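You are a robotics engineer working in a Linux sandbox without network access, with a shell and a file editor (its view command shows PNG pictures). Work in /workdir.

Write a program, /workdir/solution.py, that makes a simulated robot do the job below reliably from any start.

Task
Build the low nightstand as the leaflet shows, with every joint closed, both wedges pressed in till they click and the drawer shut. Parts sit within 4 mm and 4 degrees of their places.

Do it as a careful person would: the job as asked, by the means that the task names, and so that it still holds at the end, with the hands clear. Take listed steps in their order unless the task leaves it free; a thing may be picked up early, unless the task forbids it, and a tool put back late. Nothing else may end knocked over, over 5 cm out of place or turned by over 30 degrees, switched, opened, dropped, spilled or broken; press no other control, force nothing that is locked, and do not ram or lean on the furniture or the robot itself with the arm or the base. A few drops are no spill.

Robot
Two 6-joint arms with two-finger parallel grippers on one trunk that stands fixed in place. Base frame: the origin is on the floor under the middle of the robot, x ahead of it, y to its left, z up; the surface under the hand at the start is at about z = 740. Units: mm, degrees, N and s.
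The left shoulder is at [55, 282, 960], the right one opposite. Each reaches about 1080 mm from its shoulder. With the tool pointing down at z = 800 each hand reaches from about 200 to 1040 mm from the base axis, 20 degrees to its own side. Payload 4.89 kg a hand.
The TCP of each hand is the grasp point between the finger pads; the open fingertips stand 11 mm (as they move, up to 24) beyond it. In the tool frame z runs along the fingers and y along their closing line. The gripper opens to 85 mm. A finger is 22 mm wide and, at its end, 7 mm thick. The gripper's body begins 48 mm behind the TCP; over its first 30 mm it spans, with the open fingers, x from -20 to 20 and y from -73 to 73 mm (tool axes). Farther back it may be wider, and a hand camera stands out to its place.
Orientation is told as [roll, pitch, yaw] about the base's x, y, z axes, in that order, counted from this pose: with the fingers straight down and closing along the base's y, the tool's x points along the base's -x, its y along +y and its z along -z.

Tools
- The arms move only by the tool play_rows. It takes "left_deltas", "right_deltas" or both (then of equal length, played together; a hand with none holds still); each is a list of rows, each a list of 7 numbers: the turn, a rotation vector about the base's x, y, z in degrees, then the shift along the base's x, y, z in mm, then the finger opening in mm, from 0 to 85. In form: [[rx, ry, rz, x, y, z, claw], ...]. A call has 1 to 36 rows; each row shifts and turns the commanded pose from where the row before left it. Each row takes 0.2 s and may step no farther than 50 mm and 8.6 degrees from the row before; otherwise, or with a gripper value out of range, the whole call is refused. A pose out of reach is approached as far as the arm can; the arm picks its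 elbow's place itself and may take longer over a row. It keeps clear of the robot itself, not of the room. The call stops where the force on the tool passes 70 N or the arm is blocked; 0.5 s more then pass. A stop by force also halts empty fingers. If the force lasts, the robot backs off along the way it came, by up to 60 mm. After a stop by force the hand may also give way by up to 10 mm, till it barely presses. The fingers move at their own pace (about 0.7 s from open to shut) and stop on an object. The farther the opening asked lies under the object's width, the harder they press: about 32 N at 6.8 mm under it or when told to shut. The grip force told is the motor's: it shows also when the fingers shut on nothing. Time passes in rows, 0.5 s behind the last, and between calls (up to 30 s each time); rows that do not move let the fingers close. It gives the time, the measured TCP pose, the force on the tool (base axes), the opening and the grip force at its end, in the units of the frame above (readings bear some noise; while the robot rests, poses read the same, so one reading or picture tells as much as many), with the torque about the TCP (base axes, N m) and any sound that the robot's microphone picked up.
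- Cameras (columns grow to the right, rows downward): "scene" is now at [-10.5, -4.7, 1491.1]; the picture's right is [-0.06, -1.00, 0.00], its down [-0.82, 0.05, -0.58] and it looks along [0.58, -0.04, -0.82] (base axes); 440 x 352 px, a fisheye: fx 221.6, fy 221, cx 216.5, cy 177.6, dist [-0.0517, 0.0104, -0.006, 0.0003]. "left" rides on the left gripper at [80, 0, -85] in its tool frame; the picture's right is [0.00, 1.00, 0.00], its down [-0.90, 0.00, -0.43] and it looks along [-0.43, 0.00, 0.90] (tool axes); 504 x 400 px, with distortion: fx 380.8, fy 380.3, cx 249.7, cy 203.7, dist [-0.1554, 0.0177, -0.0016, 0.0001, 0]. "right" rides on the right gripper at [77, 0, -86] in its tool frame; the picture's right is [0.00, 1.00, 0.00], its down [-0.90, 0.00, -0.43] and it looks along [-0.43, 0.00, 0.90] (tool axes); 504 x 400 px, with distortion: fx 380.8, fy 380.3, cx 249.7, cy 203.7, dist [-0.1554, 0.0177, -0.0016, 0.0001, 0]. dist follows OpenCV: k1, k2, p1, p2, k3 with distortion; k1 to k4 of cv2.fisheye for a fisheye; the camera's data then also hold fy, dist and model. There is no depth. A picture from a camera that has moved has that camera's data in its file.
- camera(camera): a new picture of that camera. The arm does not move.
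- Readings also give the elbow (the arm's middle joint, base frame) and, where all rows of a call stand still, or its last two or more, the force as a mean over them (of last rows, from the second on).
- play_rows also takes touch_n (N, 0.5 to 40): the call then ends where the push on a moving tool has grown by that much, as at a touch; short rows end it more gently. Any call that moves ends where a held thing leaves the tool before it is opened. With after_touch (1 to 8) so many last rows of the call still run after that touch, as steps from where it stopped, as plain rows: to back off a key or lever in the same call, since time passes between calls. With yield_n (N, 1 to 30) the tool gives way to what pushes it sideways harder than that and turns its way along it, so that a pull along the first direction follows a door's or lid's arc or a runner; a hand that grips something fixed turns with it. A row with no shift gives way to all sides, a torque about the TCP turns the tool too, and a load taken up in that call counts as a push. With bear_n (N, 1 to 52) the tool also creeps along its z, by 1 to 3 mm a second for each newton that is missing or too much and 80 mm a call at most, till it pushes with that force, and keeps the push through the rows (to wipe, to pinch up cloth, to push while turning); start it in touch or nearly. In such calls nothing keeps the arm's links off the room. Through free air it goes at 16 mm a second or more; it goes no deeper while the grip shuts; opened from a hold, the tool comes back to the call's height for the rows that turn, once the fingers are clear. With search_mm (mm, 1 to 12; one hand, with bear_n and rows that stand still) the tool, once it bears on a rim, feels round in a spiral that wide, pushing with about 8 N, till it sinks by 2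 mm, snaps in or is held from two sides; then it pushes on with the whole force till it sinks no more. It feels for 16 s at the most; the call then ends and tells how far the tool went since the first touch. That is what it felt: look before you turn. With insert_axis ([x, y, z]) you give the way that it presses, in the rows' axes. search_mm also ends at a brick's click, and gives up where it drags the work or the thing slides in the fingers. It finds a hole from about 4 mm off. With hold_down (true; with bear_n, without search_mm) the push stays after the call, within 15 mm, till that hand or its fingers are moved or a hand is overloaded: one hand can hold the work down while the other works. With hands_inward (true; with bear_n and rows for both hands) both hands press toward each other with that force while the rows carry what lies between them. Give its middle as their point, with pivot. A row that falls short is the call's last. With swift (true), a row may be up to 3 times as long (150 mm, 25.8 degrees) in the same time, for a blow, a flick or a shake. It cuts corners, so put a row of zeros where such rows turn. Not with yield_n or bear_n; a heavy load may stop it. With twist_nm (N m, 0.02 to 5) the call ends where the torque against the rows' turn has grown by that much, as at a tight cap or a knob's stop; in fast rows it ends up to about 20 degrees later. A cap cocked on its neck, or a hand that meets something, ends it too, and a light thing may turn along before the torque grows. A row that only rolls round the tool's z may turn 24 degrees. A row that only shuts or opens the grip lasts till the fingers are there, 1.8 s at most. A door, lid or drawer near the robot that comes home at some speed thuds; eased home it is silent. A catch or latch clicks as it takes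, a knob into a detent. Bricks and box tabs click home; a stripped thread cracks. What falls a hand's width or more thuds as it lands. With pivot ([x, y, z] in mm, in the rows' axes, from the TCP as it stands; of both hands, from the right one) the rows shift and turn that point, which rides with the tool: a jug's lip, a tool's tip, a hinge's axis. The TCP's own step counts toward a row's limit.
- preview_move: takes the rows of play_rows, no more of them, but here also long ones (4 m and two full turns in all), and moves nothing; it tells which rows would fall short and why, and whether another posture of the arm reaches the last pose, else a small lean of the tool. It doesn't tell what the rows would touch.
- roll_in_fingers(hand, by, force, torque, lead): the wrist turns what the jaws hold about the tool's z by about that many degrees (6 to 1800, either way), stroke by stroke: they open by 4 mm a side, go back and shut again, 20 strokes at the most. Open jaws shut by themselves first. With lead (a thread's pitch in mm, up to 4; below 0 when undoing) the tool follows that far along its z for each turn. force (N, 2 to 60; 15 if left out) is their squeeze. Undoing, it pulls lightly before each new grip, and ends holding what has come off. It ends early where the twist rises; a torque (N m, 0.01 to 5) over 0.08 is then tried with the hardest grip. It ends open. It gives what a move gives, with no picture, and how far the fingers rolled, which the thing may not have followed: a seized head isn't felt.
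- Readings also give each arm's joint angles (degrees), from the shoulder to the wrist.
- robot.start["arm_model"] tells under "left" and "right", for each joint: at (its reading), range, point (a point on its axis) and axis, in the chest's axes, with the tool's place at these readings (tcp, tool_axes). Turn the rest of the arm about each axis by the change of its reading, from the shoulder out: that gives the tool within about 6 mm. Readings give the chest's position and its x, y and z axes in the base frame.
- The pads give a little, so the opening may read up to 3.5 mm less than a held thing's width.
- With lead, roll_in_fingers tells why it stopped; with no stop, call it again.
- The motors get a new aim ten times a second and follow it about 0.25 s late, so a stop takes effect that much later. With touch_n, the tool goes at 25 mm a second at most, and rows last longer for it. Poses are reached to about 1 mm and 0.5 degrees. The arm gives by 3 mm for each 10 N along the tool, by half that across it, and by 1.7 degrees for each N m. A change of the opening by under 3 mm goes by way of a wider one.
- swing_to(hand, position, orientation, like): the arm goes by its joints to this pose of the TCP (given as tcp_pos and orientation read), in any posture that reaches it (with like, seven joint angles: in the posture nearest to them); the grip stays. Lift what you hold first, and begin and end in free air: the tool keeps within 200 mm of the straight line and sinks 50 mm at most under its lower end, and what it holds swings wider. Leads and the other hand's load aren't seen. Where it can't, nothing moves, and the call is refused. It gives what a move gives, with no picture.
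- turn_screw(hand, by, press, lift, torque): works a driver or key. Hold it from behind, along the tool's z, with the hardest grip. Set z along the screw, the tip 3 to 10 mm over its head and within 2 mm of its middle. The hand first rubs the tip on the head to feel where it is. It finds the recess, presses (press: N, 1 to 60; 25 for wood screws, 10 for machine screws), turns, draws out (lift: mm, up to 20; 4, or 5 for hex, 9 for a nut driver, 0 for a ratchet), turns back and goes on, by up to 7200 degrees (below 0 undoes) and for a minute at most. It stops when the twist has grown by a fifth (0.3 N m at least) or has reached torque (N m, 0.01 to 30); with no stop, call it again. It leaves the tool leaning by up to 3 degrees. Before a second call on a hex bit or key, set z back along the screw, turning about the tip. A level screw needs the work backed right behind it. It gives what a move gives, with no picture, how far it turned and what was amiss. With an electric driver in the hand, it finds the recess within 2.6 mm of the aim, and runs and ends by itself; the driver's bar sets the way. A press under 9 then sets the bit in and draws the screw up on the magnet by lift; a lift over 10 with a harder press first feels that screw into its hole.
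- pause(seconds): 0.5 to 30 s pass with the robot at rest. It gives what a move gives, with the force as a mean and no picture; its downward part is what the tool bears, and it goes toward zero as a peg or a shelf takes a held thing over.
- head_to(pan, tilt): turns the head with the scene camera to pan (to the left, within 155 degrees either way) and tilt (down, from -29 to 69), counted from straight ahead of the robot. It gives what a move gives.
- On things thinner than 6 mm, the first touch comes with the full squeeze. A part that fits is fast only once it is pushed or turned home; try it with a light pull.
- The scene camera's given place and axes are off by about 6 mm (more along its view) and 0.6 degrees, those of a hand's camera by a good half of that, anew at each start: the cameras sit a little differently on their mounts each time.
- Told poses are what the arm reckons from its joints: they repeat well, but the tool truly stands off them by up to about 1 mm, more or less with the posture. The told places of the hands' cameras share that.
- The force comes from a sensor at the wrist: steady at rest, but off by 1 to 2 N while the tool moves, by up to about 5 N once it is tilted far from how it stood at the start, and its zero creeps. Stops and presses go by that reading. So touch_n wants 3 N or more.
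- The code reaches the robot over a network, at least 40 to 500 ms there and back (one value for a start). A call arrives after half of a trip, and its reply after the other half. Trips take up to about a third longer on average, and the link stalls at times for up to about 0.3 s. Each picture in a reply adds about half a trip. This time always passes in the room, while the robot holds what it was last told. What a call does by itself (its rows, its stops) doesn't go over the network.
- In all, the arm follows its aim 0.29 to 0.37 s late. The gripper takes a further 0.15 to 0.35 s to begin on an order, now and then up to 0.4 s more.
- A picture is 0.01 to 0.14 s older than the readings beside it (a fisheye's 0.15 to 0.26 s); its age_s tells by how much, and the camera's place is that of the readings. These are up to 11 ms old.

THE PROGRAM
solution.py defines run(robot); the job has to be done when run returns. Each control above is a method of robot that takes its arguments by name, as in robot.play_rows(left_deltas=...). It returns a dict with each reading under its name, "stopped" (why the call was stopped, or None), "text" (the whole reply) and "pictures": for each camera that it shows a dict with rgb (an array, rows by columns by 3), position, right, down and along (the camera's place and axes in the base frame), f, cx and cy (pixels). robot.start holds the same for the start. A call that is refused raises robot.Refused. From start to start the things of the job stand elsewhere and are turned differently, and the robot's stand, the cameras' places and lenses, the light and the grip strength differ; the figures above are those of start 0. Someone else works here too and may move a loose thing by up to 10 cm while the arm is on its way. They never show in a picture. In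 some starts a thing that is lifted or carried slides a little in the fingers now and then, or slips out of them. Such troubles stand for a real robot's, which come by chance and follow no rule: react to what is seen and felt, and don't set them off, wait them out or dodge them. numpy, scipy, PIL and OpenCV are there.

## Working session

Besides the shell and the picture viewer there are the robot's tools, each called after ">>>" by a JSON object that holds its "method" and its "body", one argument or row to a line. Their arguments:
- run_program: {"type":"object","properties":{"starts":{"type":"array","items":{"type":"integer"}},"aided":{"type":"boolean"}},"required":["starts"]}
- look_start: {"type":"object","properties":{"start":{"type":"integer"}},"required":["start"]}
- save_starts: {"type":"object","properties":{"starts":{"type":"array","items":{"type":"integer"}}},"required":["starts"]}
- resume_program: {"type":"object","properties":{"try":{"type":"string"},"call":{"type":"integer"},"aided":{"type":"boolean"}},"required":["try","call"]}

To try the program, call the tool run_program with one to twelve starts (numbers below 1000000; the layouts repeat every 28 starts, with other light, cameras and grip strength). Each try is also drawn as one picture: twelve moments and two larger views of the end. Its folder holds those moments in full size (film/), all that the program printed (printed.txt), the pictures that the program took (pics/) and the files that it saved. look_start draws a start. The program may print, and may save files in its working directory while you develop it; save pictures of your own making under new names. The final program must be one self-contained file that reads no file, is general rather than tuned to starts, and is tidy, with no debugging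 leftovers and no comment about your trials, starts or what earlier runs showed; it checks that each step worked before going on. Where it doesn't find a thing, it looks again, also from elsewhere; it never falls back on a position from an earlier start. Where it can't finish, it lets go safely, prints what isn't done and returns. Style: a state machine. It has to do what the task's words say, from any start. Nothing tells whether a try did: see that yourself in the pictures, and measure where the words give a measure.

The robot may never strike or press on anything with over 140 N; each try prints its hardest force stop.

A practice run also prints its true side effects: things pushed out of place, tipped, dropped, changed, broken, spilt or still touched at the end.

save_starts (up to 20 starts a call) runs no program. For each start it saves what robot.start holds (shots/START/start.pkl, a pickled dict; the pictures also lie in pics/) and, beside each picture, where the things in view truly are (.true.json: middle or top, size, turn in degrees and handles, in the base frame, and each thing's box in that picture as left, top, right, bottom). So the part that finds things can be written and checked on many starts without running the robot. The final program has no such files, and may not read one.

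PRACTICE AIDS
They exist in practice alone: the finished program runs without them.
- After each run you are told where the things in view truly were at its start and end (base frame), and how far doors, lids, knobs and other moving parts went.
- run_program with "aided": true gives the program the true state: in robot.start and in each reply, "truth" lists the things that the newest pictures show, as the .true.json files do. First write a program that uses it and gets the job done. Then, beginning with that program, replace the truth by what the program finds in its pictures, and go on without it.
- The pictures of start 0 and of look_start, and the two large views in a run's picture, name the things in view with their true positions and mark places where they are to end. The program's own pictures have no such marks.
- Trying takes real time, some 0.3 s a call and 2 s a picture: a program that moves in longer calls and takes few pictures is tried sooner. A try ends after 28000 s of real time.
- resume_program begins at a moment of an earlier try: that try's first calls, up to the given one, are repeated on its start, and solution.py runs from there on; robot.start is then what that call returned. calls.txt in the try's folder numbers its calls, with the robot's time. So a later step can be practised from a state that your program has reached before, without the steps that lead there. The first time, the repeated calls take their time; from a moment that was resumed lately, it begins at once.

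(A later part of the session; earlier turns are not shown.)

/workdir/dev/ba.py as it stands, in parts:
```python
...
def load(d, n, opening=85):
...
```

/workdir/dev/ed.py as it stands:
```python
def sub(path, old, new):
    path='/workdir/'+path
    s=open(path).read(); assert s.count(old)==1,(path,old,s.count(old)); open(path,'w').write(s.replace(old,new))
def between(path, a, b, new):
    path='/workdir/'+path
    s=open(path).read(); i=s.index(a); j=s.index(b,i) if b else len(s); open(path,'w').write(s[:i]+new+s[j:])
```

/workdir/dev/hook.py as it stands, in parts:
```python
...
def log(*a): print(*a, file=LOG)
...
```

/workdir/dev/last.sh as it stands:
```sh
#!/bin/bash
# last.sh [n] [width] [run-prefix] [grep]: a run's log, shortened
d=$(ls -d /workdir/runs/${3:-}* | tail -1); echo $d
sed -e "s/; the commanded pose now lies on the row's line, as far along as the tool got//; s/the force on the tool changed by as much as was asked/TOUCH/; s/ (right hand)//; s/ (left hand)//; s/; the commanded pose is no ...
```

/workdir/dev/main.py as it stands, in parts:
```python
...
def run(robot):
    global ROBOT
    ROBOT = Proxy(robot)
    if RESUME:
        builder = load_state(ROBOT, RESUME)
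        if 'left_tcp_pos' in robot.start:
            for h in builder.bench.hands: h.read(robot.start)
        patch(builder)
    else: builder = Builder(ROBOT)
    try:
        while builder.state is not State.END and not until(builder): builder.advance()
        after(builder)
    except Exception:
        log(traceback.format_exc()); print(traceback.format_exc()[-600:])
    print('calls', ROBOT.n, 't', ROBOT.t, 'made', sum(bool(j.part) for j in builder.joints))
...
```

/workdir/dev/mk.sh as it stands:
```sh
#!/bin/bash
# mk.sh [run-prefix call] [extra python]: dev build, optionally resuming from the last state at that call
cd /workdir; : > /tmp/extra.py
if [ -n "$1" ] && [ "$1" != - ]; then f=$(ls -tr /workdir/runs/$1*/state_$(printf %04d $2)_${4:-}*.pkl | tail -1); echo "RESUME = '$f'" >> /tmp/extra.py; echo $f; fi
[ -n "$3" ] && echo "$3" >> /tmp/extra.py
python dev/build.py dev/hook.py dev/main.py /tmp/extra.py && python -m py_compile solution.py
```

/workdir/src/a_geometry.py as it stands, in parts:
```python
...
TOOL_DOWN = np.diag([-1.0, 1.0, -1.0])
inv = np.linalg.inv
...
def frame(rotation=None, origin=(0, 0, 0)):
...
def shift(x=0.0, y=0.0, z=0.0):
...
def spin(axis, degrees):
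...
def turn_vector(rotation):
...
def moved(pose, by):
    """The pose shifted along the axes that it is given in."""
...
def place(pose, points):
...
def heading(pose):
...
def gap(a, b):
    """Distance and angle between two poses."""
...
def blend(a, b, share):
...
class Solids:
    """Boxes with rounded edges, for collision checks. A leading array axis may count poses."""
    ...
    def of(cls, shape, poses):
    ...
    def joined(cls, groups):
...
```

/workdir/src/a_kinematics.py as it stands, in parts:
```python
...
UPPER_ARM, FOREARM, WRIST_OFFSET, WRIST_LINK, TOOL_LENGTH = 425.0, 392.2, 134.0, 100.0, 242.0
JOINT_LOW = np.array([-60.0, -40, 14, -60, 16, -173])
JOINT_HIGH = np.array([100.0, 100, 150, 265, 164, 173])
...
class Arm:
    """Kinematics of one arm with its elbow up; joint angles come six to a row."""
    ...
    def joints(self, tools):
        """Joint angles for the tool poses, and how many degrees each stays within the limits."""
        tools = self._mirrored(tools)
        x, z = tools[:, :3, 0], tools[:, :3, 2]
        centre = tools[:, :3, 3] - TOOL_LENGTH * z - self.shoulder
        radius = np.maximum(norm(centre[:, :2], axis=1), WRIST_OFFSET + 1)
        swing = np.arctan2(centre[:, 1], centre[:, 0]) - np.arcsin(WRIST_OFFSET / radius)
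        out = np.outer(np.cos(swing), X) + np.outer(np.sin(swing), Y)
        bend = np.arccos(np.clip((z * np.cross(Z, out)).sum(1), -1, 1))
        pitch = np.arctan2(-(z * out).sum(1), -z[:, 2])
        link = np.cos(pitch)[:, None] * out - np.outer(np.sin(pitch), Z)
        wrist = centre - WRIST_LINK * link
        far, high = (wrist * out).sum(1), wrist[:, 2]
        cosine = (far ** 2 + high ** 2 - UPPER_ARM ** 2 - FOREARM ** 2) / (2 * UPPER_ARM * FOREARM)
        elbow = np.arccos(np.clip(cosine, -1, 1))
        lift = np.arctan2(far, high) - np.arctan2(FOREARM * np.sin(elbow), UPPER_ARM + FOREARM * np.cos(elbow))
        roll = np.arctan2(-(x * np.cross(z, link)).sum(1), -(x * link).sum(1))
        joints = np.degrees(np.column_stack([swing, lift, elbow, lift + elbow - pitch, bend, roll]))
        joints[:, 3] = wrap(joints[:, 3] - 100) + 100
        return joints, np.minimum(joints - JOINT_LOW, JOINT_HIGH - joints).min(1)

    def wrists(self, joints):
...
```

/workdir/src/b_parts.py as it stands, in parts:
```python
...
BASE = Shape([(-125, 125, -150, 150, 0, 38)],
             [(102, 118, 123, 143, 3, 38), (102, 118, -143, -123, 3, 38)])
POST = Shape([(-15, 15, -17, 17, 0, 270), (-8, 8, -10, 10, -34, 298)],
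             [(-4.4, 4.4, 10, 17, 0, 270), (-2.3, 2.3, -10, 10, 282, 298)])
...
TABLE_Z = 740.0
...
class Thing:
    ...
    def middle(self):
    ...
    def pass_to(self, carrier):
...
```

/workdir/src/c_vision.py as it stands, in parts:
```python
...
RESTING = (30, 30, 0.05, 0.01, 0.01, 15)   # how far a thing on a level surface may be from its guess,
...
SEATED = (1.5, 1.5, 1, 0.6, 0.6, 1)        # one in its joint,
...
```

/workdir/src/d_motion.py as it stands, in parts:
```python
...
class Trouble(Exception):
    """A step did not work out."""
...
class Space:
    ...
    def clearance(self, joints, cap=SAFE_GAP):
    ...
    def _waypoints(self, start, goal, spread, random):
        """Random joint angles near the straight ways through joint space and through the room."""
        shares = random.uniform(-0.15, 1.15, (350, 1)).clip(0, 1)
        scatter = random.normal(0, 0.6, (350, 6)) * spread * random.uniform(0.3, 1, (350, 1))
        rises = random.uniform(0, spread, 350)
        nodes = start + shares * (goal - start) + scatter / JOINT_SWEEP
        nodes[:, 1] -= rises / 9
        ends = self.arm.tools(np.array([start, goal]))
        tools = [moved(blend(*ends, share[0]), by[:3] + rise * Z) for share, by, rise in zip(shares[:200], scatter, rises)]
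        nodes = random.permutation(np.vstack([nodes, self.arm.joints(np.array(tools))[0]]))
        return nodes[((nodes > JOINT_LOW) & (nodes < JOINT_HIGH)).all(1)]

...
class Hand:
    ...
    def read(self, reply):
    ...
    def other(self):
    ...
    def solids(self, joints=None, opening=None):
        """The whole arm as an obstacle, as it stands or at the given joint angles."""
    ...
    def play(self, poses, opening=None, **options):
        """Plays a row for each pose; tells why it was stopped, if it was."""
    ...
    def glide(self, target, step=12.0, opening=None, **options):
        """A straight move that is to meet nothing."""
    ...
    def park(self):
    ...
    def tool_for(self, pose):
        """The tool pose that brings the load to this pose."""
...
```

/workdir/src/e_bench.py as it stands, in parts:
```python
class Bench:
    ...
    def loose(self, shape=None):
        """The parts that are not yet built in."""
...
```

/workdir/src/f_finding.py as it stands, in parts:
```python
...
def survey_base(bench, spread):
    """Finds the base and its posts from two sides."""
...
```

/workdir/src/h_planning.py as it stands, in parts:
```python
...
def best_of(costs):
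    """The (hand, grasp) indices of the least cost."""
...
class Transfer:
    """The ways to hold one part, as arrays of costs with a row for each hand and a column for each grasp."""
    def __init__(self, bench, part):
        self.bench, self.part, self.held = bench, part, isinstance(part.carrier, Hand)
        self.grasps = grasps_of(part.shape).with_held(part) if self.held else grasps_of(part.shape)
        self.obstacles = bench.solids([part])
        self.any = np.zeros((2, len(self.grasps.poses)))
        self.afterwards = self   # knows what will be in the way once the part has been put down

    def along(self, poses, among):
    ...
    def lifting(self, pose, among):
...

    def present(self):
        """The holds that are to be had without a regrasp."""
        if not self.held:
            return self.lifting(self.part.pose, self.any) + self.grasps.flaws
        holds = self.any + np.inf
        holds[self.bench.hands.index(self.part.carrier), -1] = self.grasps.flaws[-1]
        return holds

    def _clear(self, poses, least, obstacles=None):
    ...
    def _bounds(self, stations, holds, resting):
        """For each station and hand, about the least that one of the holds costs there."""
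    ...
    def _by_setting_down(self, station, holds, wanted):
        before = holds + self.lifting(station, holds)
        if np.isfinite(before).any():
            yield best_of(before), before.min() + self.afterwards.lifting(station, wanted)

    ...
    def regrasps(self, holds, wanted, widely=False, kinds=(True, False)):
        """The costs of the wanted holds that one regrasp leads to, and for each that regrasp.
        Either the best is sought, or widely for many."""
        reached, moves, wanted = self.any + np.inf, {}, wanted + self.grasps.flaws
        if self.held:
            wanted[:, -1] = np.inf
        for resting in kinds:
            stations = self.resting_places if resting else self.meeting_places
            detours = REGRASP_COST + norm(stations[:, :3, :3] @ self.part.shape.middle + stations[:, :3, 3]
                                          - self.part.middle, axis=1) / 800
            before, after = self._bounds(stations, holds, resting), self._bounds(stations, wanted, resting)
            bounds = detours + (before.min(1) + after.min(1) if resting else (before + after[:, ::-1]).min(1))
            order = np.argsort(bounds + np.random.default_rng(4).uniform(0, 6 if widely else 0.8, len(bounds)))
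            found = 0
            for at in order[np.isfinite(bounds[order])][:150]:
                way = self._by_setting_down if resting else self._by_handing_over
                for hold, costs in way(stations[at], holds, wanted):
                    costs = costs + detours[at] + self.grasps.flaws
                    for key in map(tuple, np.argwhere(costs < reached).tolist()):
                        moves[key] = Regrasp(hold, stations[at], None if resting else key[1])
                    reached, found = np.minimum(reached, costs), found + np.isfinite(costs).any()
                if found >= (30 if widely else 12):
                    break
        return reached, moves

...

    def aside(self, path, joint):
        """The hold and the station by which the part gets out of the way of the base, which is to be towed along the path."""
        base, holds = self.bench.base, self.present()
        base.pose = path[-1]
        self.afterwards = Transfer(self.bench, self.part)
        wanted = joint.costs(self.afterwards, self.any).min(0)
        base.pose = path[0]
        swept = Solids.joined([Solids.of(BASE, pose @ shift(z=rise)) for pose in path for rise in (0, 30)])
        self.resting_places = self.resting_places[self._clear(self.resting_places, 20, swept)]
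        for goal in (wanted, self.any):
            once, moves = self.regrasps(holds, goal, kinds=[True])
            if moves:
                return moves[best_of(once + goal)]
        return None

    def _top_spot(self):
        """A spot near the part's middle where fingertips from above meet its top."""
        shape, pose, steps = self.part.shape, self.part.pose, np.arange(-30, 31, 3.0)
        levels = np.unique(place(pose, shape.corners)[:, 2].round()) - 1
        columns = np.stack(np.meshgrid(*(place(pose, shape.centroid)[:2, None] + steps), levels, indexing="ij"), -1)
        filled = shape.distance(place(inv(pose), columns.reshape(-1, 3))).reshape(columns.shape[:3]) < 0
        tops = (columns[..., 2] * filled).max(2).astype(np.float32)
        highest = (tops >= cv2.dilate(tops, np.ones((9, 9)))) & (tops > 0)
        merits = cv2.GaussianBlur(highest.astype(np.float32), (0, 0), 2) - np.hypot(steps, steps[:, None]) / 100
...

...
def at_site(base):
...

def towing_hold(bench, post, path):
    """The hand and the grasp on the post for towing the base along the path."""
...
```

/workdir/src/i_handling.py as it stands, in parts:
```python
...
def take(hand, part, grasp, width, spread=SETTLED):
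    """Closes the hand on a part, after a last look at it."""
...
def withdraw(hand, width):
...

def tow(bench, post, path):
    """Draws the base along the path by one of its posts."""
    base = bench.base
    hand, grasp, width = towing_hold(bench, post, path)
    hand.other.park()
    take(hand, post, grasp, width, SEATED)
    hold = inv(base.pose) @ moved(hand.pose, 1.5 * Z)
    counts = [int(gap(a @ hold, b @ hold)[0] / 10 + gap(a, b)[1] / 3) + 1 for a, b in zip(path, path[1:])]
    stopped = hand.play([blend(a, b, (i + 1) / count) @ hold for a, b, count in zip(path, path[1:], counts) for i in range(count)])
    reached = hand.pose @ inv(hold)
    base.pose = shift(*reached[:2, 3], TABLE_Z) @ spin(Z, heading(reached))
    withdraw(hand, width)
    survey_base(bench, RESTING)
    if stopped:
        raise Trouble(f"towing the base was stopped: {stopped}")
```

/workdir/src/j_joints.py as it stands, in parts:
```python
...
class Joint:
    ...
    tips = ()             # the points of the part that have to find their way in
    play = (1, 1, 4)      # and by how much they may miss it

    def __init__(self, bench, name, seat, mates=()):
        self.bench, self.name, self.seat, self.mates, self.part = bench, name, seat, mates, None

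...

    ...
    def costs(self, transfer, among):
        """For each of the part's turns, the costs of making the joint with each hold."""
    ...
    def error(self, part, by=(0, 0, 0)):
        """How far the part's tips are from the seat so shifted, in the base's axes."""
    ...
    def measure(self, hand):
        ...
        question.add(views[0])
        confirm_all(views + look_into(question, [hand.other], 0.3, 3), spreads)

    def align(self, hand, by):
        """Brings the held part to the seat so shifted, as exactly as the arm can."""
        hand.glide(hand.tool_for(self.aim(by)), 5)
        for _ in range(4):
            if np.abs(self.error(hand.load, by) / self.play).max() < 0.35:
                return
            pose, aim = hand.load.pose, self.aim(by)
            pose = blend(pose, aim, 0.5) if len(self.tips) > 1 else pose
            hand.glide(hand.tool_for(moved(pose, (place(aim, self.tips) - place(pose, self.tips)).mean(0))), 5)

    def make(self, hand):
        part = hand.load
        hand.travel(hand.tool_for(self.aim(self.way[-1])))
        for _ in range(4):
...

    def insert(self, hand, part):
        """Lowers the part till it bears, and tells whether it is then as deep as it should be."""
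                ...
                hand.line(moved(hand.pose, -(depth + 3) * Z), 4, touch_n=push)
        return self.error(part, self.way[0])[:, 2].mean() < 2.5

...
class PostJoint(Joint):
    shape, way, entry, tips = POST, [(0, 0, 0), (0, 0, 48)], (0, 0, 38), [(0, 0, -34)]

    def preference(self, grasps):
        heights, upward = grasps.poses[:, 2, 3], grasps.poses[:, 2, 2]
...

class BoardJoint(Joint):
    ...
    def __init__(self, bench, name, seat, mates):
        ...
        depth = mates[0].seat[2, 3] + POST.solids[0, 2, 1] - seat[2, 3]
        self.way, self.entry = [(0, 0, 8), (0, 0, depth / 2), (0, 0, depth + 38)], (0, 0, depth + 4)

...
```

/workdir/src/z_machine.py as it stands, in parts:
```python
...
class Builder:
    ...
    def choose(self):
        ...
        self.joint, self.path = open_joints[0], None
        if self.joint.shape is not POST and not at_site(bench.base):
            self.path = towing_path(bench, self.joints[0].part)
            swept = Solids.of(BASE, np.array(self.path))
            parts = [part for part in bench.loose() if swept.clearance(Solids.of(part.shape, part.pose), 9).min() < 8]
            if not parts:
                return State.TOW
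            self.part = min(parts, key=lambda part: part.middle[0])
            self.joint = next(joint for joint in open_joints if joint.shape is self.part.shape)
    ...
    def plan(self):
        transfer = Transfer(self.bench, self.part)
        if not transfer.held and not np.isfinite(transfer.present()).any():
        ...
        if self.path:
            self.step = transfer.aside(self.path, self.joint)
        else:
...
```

```bash
cd /workdir; dev/last.sh 90 200 021 '^E'
```

```text
/workdir/runs/021_start0
E x [0 0 0 0 0 0] -> [ 0.03 -0.09 -0.  ] [-0.4  0.3 -0.1] [800.9 -350.4 998.7] [-0.3 -30.0 20.1]
E x [0 0 0 0 0 0] -> [0. 0. 0.] [ 0.  -0.1  0. ] [800.9 -350.5 998.7] [-0.3 -30.0 20.1]
E x [0.  0.  0.  0.2 0.  0. ] -> [0. 0. 0.] [0. 0. 0.] [800.9 -350.5 998.7] [-0.3 -30.0 20.1]
E x [0.  0.  0.  0.2 0.  0. ] -> [0. 0. 0.] [1.1 0.4 0.2] [802.0 -350.1 998.9] [-0.3 -30.0 20.1]
E x [0.  0.  0.  0.4 0.  0. ] -> [0. 0. 0.] [ 0.  -0.1  0. ] [802.0 -350.2 998.9] [-0.3 -30.0 20.1]
E x [0.  0.  0.  0.4 0.  0. ] -> [0. 0. 0.] [0. 0. 0.] [802.0 -350.2 998.9] [-0.3 -30.0 20.1]
E x [0.  0.  0.  0.6 0.  0. ] -> [0. 0. 0.] [ 0.9 -0.1 -0.4] [802.9 -350.3 998.5] [-0.3 -30.0 20.1]
E x [0.  0.  0.  0.6 0.  0. ] -> [0. 0. 0.] [ 1.  -0.1  0.2] [803.9 -350.4 998.7] [-0.3 -30.0 20.1]
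E x [0.  0.  0.  0.8 0.  0. ] -> [0. 0. 0.] [0. 0. 0.] [803.9 -350.4 998.7] [-0.3 -30.0 20.1]
E x [0 0 0 1 0 0] -> [0. 0. 0.] [ 2.  -0.4  0.2] [805.9 -350.8 998.9] [-0.3 -30.0 20.1]
E x [0.  0.  0.  1.3 0.  0. ] -> [0. 0. 0.] [0.5 0.2 0. ] [806.4 -350.6 998.9] [-0.3 -30.0 20.1]
E x [ 0.   0.   0.  -0.4  0.   0. ] -> [0. 0. 0.] [ 0.  -0.1  0. ] [806.4 -350.7 998.9] [-0.3 -30.0 20.1]
E x [ 0.   0.   0.  -0.4  0.   0. ] -> [0. 0. 0.] [0. 0. 0.] [806.4 -350.7 998.9] [-0.3 -30.0 20.1]
E x [ 0.   0.   0.  -0.4  0.   0. ] -> [0. 0. 0.] [-0.6  0.  -0.1] [805.8 -350.7 998.8] [-0.3 -30.0 20.1]
E x [ 0.   0.   0.  -0.7  0.   0. ] -> [0. 0. 0.] [-1.1  0.1 -0.1] [804.7 -350.6 998.7] [-0.3 -30.0 20.1]
E x [ 0.   0.   0.  -0.7  0.   0. ] -> [0. 0. 0.] [0.  0.  0.1] [804.7 -350.6 998.8] [-0.3 -30.0 20.1]
E y [0.  0.  0.  0.  0.3 0. ] -> [0. 0. 0.] [0. 0. 0.] [804.7 -350.6 998.8] [-0.3 -30.0 20.1]
E y [0.  0.  0.  0.  0.3 0. ] -> [0. 0. 0.] [ 0.1  0.9 -0.1] [804.8 -349.7 998.7] [-0.3 -30.0 20.1]
E y [0.  0.  0.  0.  0.3 0. ] -> [0. 0. 0.] [-0.1  0.   0. ] [804.7 -349.7 998.7] [-0.3 -30.0 20.1]
E y [0.  0.  0.  0.  0.7 0. ] -> [0. 0. 0.] [0.3 1.  0.1] [805.0 -348.7 998.8] [-0.3 -30.0 20.1]
E y [0.  0.  0.  0.  0.7 0. ] -> [0. 0. 0.] [0.  0.1 0. ] [805.0 -348.6 998.8] [-0.3 -30.0 20.1]
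E y [ 0.   0.   0.   0.  -0.3  0. ] -> [0. 0. 0.] [ 0.  -0.1  0. ] [805.0 -348.7 998.8] [-0.3 -30.0 20.1]
E y [ 0.   0.   0.   0.  -0.3  0. ] -> [0. 0. 0.] [0.  0.1 0. ] [805.0 -348.6 998.8] [-0.3 -30.0 20.1]
E y [ 0.   0.   0.   0.  -0.3  0. ] -> [0. 0. 0.] [0. 0. 0.] [805.0 -348.6 998.8] [-0.3 -30.0 20.1]
E rz [0.  0.  0.1 0.  0.  0. ] -> [0. 0. 0.] [0. 0. 0.] [805.0 -348.6 998.8] [-0.3 -30.0 20.1]
E rz [0.  0.  0.1 0.  0.  0. ] -> [-0.   0.   0.5] [ 0.  -0.1  0. ] [805.0 -348.7 998.8] [-0.3 -30.0 20.6]
E rz [0.  0.  0.2 0.  0.  0. ] -> [0. 0. 0.] [0. 0. 0.] [805.0 -348.7 998.8] [-0.3 -30.0 20.6]
E rz [0.  0.  0.2 0.  0.  0. ] -> [0. 0. 0.] [ 0.   0.  -0.1] [805.0 -348.7 998.7] [-0.3 -30.0 20.6]
E rz [0.  0.  0.3 0.  0.  0. ] -> [ 0.  -0.   0.5] [ 0.  -0.1  0.1] [805.0 -348.8 998.8] [-0.3 -30.0 21.1]
E rz [0.  0.  0.3 0.  0.  0. ] -> [ 0.  -0.   0.5] [-1.1  0.1  0.1] [803.9 -348.7 998.9] [-0.3 -30.0 21.6]
E rz [0.  0.  0.4 0.  0.  0. ] -> [0. 0. 0.] [0. 0. 0.] [803.9 -348.7 998.9] [-0.3 -30.0 21.6]
E rz [0.  0.  0.7 0.  0.  0. ] -> [-0.   0.   1.1] [0.1 0.  0.1] [804.0 -348.7 999.0] [-0.3 -30.0 22.7]
E rz [0.  0.  0.8 0.  0.  0. ] -> [-0.   0.   0.5] [ 0.  -0.1 -0.1] [804.0 -348.8 998.9] [-0.3 -30.0 23.2]
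E rz [ 0.   0.  -0.2  0.   0.   0. ] -> [0. 0. 0.] [0. 0. 0.] [804.0 -348.8 998.9] [-0.3 -30.0 23.2]
E rz [ 0.   0.  -0.3  0.   0.   0. ] -> [0. 0. 0.] [0. 0. 0.] [804.0 -348.8 998.9] [-0.3 -30.0 23.2]
E rx [0.2 0.  0.  0.  0.  0. ] -> [0. 0. 0.] [0. 0. 0.] [804.0 -348.8 998.9] [-0.3 -30.0 23.2]
E rx [0.3 0.  0.  0.  0.  0. ] -> [ 0.48 -0.02 -0.55] [0. 0. 0.] [804.0 -348.8 998.9] [0.2 -30.2 22.4]
E rx [0.7 0.  0.  0.  0.  0. ] -> [0.56 0.01 0.  ] [ 0.  -0.1  0. ] [804.0 -348.9 998.9] [0.8 -30.4 22.1]
E multi [0. 0. 2. 3. 0. 0.] -> [-0.08 -0.03  1.95] [ 2.9 -0.3 -0.3] [806.9 -349.2 998.6] [0.7 -30.4 24.1]
E multi [ 0.   0.  -1.3 -2.3  0.   0. ] -> [-0. -0. -1.] [-1.8  0.1  0.2] [805.1 -349.1 998.8] [0.7 -30.4 23.1]
E down [  0   0   0   0   0 -12] -> [0. 0. 0.] [ -0.2   0.1 -11.3] [804.9 -349.0 987.5] [0.7 -30.4 23.1]
E down [  0   0   0   0   0 -12] -> [0. 0. 0.] [  0.    0.1 -12.5] [804.9 -348.9 975.0] [0.7 -30.4 23.1]
E down [  0   0   0   0   0 -12] -> [0. 0. 0.] [ -0.1  -0.2 -11.4] [804.8 -349.1 963.6] [0.7 -30.4 23.1]
E down [  0   0   0   0   0 -12] -> [0. 0. 0.] [  0.    0.4 -12.8] [804.8 -348.7 950.8] [0.7 -30.4 23.1]
```

```bash
cd /workdir; cat > /tmp/t3.py <<'E'
exec(open('/workdir/dev/env.py').read())
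a=Arm('left')
for p,o in (([1047.8, 25.1, 917.9],[0.7, -60.6, 3.7]),([1047.9,25.3,889.3],[-0.3,-61.9,4.1]),([1038.5,25.4,930.1],[-0.7,-60.5,4.2])):
    print(a.joints(frame(Rotation.from_euler("xyz", o, degrees=True).as_matrix() @ TOOL_DOWN, p)[None]))
E
python /tmp/t3.py
```

```text
(array([[ 19.12,  90.01,   1.21, 149.64, 110.44,  11.72]]), array([-12.79]))
(array([[ 19.01,  91.28,   3.66, 154.86, 109.96,  11.34]]), array([-10.34]))
(array([[ 19.05,  80.95,  18.28, 157.76, 109.41,  11.89]]), array([4.28]))
```

```bash
cd /workdir; cat > /tmp/e.py <<'E'
import sys; sys.path.insert(0,'/workdir/dev')
from ed import *
sub('src/a_kinematics.py', '''        return joints, np.minimum(joints - JOINT_LOW, JOINT_HIGH - joints).min(1)
''', '''        spare_reach = UPPER_ARM + FOREARM - 5 - np.hypot(far, high)
        return joints, np.minimum(np.minimum(joints - JOINT_LOW, JOINT_HIGH - joints).min(1), spare_reach / 2)
''')
sub('src/a_kinematics.py', "JOINT_LOW = np.array([-60.0, -40, 14, -60, 16, -173])", "JOINT_LOW = np.array([-60.0, -40, 0, -60, 16, -173])")
sub('src/a_kinematics.py', "and how many degrees each stays within the limits.", "and their slack: degrees within the limits, or half the spare reach.")
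sub('src/d_motion.py', "return nodes[((nodes > JOINT_LOW) & (nodes < JOINT_HIGH)).all(1)]", "return nodes[((nodes > JOINT_LOW) & (nodes < JOINT_HIGH)).all(1) & (nodes[:, 2] > 15)]")
sub('src/h_planning.py', "        self.afterwards = self   # knows what will be in the way once the part has been put down\n", "")
sub('src/h_planning.py', "self.afterwards.lifting(station, wanted)", "self.lifting_later(station, wanted)")
sub('src/h_planning.py', '''    def present(self):''', '''    def later(self, stations):
        """Where the part, put at these stations, will be when it is taken again."""
        return stations

    lifting_later = lifting

    def present(self):''')
sub('src/h_planning.py', "self._bounds(stations, wanted, resting)\n", "self._bounds(self.later(stations), wanted, resting)\n")
between('src/h_planning.py', '    def aside(self', '    def _top_spot', '')
sub('src/h_planning.py', '''def towing_hold(''', '''def rides(poses, shape):
    """Which of the poses have the shape resting on the base rather than on the table."""
    return (poses[..., 2, :3] @ shape.corners.T).min(-1) + poses[..., 2, 3] > TABLE_Z + BASE.high[2] / 2


class Clearing(Transfer):
    """The ways to put a part aside, or on the base, so that this can be towed along a path."""

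    def __init__(self, bench, part, path):
        super().__init__(bench, part)
        self.ride = path[-1] @ inv(path[0])
        stations, riding = self.resting_places, rides(self.resting_places, part.shape)
        free = riding | self._clear(stations, 20, Solids.joined([Solids.of(BASE, pose) for pose in path]))
        around = bench.solids([thing for thing in bench.things if thing is part or bench.base in (thing, thing.carrier)])
        for pose in path:
            free[riding] &= self._clear(pose @ inv(path[0]) @ stations[riding], 15, around)
        self.resting_places = stations[free]
        bench.base.pose = path[-1]
        self.afterwards = Transfer(bench, part)
        bench.base.pose = path[0]

    def later(self, stations):
        return np.where(rides(stations, self.part.shape)[..., None, None], self.ride @ stations, stations)

    def lifting_later(self, pose, among):
        return self.afterwards.lifting(self.later(pose), among)

    def aside(self, joint):
        """The hold and the station, if possible one from which the part can go straight to its joint."""
        base, before, holds = self.bench.base, self.bench.base.pose, self.present()
        base.pose = self.ride @ before
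        wanted = joint.costs(self.afterwards, self.any).min(0)
        base.pose = before
        for goal in (wanted, self.any):
            once, moves = self.regrasps(holds, goal, kinds=[True])
            if moves:
                return moves[best_of(once + goal)]
        return None


def towing_hold(''')
sub('src/z_machine.py', "transfer = Transfer(self.bench, self.part)", "transfer = Clearing(self.bench, self.part, self.path) if self.path else Transfer(self.bench, self.part)")
sub('src/z_machine.py', "transfer.aside(self.path, self.joint)", "transfer.aside(self.joint)")
sub('src/z_machine.py', "if self.joint.shape is not POST and not at_site(bench.base):", "if self.joints[0].part and not at_site(bench.base):")
sub('src/z_machine.py', "parts = [part for part in bench.loose() if swept.clearance(Solids.of(part.shape, part.pose), 9).min() < 8]", '''parts = [part for part in bench.loose() if part.carrier or not rides(part.pose, part.shape)
                     and swept.clearance(Solids.of(part.shape, part.pose), 9).min() < 8]''')
sub('src/z_machine.py', "self.part = min(parts, key=lambda part: part.middle[0])", "self.part = min(parts, key=lambda part: (not part.carrier, part.middle[0]))")
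between('src/i_handling.py', 'def tow(', None, '''def tow(bench, post, path):
    """Draws the base along the path by one of its posts, with whatever lies on it."""
    base = bench.base
    riders = [part for part in bench.loose() if rides(part.pose, part.shape)]
    try:
        for part in riders:
            part.pass_to(base)
        hand, grasp, width = towing_hold(bench, post, path)
        hand.other.park()
        take(hand, post, grasp, width, SEATED)
        hold = inv(base.pose) @ moved(hand.pose, 1.5 * Z)
        counts = [int(gap(a @ hold, b @ hold)[0] / 10 + gap(a, b)[1] / 3) + 1 for a, b in zip(path, path[1:])]
        stopped = hand.play([blend(a, b, (i + 1) / count) @ hold
                             for a, b, count in zip(path, path[1:], counts) for i in range(count)])
        reached = hand.pose @ inv(hold)
        base.pose = shift(*reached[:2, 3], TABLE_Z) @ spin(Z, heading(reached))
        withdraw(hand, width)
        survey_base(bench, RESTING)
    finally:
        for part in riders:
            part.pass_to(None)
    if stopped:
        raise Trouble(f"towing the base was stopped: {stopped}")
''')
between('src/j_joints.py', '    def align(self', '    def make(self', '''    def align(self, hand, by):
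        """Brings the held part to the seat so shifted, to within the arm's finest steps."""
        aim = self.aim(by)
        hand.glide(hand.tool_for(aim), 5)
        for _ in range(4):
            pose = hand.load.pose
            askew = np.abs(turn_vector(aim[:3, :3] @ pose[:3, :3].T)).max() > 0.36
            off = (place(aim, self.tips) - place(pose, self.tips)).mean(0)
            if not askew and np.abs(off).max() < 0.62:
                return
            hand.glide(hand.tool_for(aim if askew else moved(pose, off * (np.abs(off) > 0.5))), 5)

''')
sub('src/j_joints.py', "return self.error(part, self.way[0])[:, 2].mean() < 2.5", "return self.error(part, self.way[0])[:, 2].mean() < self.drop")
sub('src/j_joints.py', "    play = (1, 1, 4)      # and by how much they may miss it\n", "    play = (1, 1, 4)      # and by how much they may miss it\n    drop = 2.5            # how far the part may be short of its depth when it is let go\n")
sub('src/j_joints.py', "(0, 0, 38), [(0, 0, -34)]\n", "(0, 0, 38), [(0, 0, -34)]\n    drop = 14\n")
sub('src/j_joints.py', "        self.way, self.entry = [(0, 0, 8)", "        self.play, self.drop = (0.7, 1.5, 4), 10\n        self.way, self.entry = [(0, 0, 8)")
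sub('src/j_joints.py', "[hand.other], 0.3, 3)", "[hand.other], 0.6, 2)")
E
python /tmp/e.py; dev/mk.sh 016 63 "def until(b): return b.state.name == 'JOIN' and 'board' in b.joint.name" CHOOSE
```

```text
/workdir/runs/016_start0/state_0063_CHOOSE.pkl
```

>>> {"method": "resume_program", "body": {
  "try": "016_start0",
  "call": 63,
  "aided": true
}}

```text
start 0: the program ran to its end; ended at 157 s after 0 calls; force stops 0; side effects: none; picture: runs/022_start0/film.png
truly, at the start (base frame, mm): nightstand base middle [954.0, -114.0, 759.0], turned -86.0 degrees; grooved post middle [923.0, -309.0, 755.0], turned -90.0 degrees; left side arm middle [781.0, -579.0, 765.0], turned 148.0 degrees; grooved post middle [899.0, -381.0, 755.0], turned -89.0 degrees; right side arm middle [951.0, -552.0, 765.0], turned 29.0 degrees; back board middle [900.0, 97.0, 791.0], turned 0.0 degrees; back board middle [900.0, 147.0, 791.0], turned 0.0 degrees; back board middle [900.0, 197.0, 791.0], turned 0.0 degrees; lugged top panel middle [900.0, 247.0, 861.0], turned 0.0 degrees; oak-fronted drawer box middle [919.0, 404.0, 790.0], turned 173.0 degrees; walnut wedge middle [753.0, -80.0, 765.0], turned -90.0 degrees; walnut wedge middle [753.0, -140.0, 765.0], turned -90.0 degrees
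truly, at the end (base frame, mm): nightstand base middle [954.0, -114.0, 759.0], turned -86.0 degrees; grooved post middle [1073.0, -239.0, 909.0], turned 94.0 degrees; left side arm middle [781.0, -579.0, 765.0], turned 148.0 degrees; grooved post middle [953.0, -397.0, 755.0], turned -89.0 degrees; right side arm middle [951.0, -552.0, 765.0], turned 29.0 degrees; back board middle [900.0, 97.0, 791.0], turned 0.0 degrees; back board middle [900.0, 147.0, 791.0], turned 0.0 degrees; back board middle [900.0, 197.0, 791.0], turned 0.0 degrees; lugged top panel middle [900.0, 247.0, 861.0], turned 0.0 degrees; oak-fronted drawer box middle [919.0, 404.0, 790.0], turned 173.0 degrees
~^^^^^^^^^^^^
  File "solution.py", line 1608, in aside
    wanted = joint.costs(self.afterwards, self.any).min(0)
             ~~~~~~~~~~~^^^^^^^^^^^^^^^^^^^^^^^^^^^
  File "solution.py", line 1801, in costs
    return np.array([among + transfer.along([self.aim(by) @ same for by in self.way], among) for same in self.turns])
                                             ~~~~~~~~^^^^
  File "solution.py", line 1788, in aim
    errors = [mate.part.local @ inv(mate.seat) for mate in self.mates] or [np.eye(4)]
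              ^^^^^^^^^^^^^^^
AttributeError: 'NoneType' object has no attribute 'local'

calls 63 t 0 made 1
```

```bash
cd /workdir; dev/last.sh 90 200 022 '^(##|!!|   |Trace|  File|[A-Z])|stopped|leant|reach'
```

```text
/workdir/runs/022_start0
## 63 CHOOSE left post
## 63 PLAN left side arm
Traceback (most recent call last):
  File "solution.py" line 2144 in run
    while builder.state is not State.END and not until(builder): builder.advance()
                                                                 ~~~~~~~~~~~~~~~^^
  File "solution.py" line 2126 in advance
    _advance(self)
    ~~~~~~~~^^^^^^
  File "solution.py" line 1929 in advance
    self.state = getattr(self self.state.name.lower())()
                 ~~~~~~~~~~~~~~~~~~~~~~~~~~~~~~~~~~~~~~^^
  File "solution.py" line 1965 in plan
    self.step = transfer.aside(self.joint)
                ~~~~~~~~~~~~~~^^^^^^^^^^^^
  File "solution.py" line 1608 in aside
    wanted = joint.costs(self.afterwards self.any).min(0)
             ~~~~~~~~~~~^^^^^^^^^^^^^^^^^^^^^^^^^^^
  File "solution.py" line 1801 in costs
    return np.array([among + transfer.along([self.aim(by) @ same for by in self.way] among) for same in self.turns])
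                                             ~~~~~~~~^^^^
  File "solution.py" line 1788 in aim
    errors = [mate.part.local @ inv(mate.seat) for mate in self.mates] or [np.eye(4)]
              ^^^^^^^^^^^^^^^
AttributeError: 'NoneType' object has no attribute 'local'
```

```bash
cd /workdir; cat > /tmp/e.py <<'E'
import sys; sys.path.insert(0,'/workdir/dev')
from ed import *
sub('src/j_joints.py', "errors = [mate.part.local @ inv(mate.seat) for mate in self.mates] or [np.eye(4)]", "errors = [mate.part.local @ inv(mate.seat) for mate in self.mates if mate.part] or [np.eye(4)]")
sub('dev/main.py', "log(traceback.format_exc()); print(traceback.format_exc()[-600:])", "log(traceback.format_exc()[-700:]); print('CRASH')")
E
python /tmp/e.py; dev/mk.sh - 0 "def until(b): return b.state.name == 'CHOOSE'"
```

```text
(no output)
```

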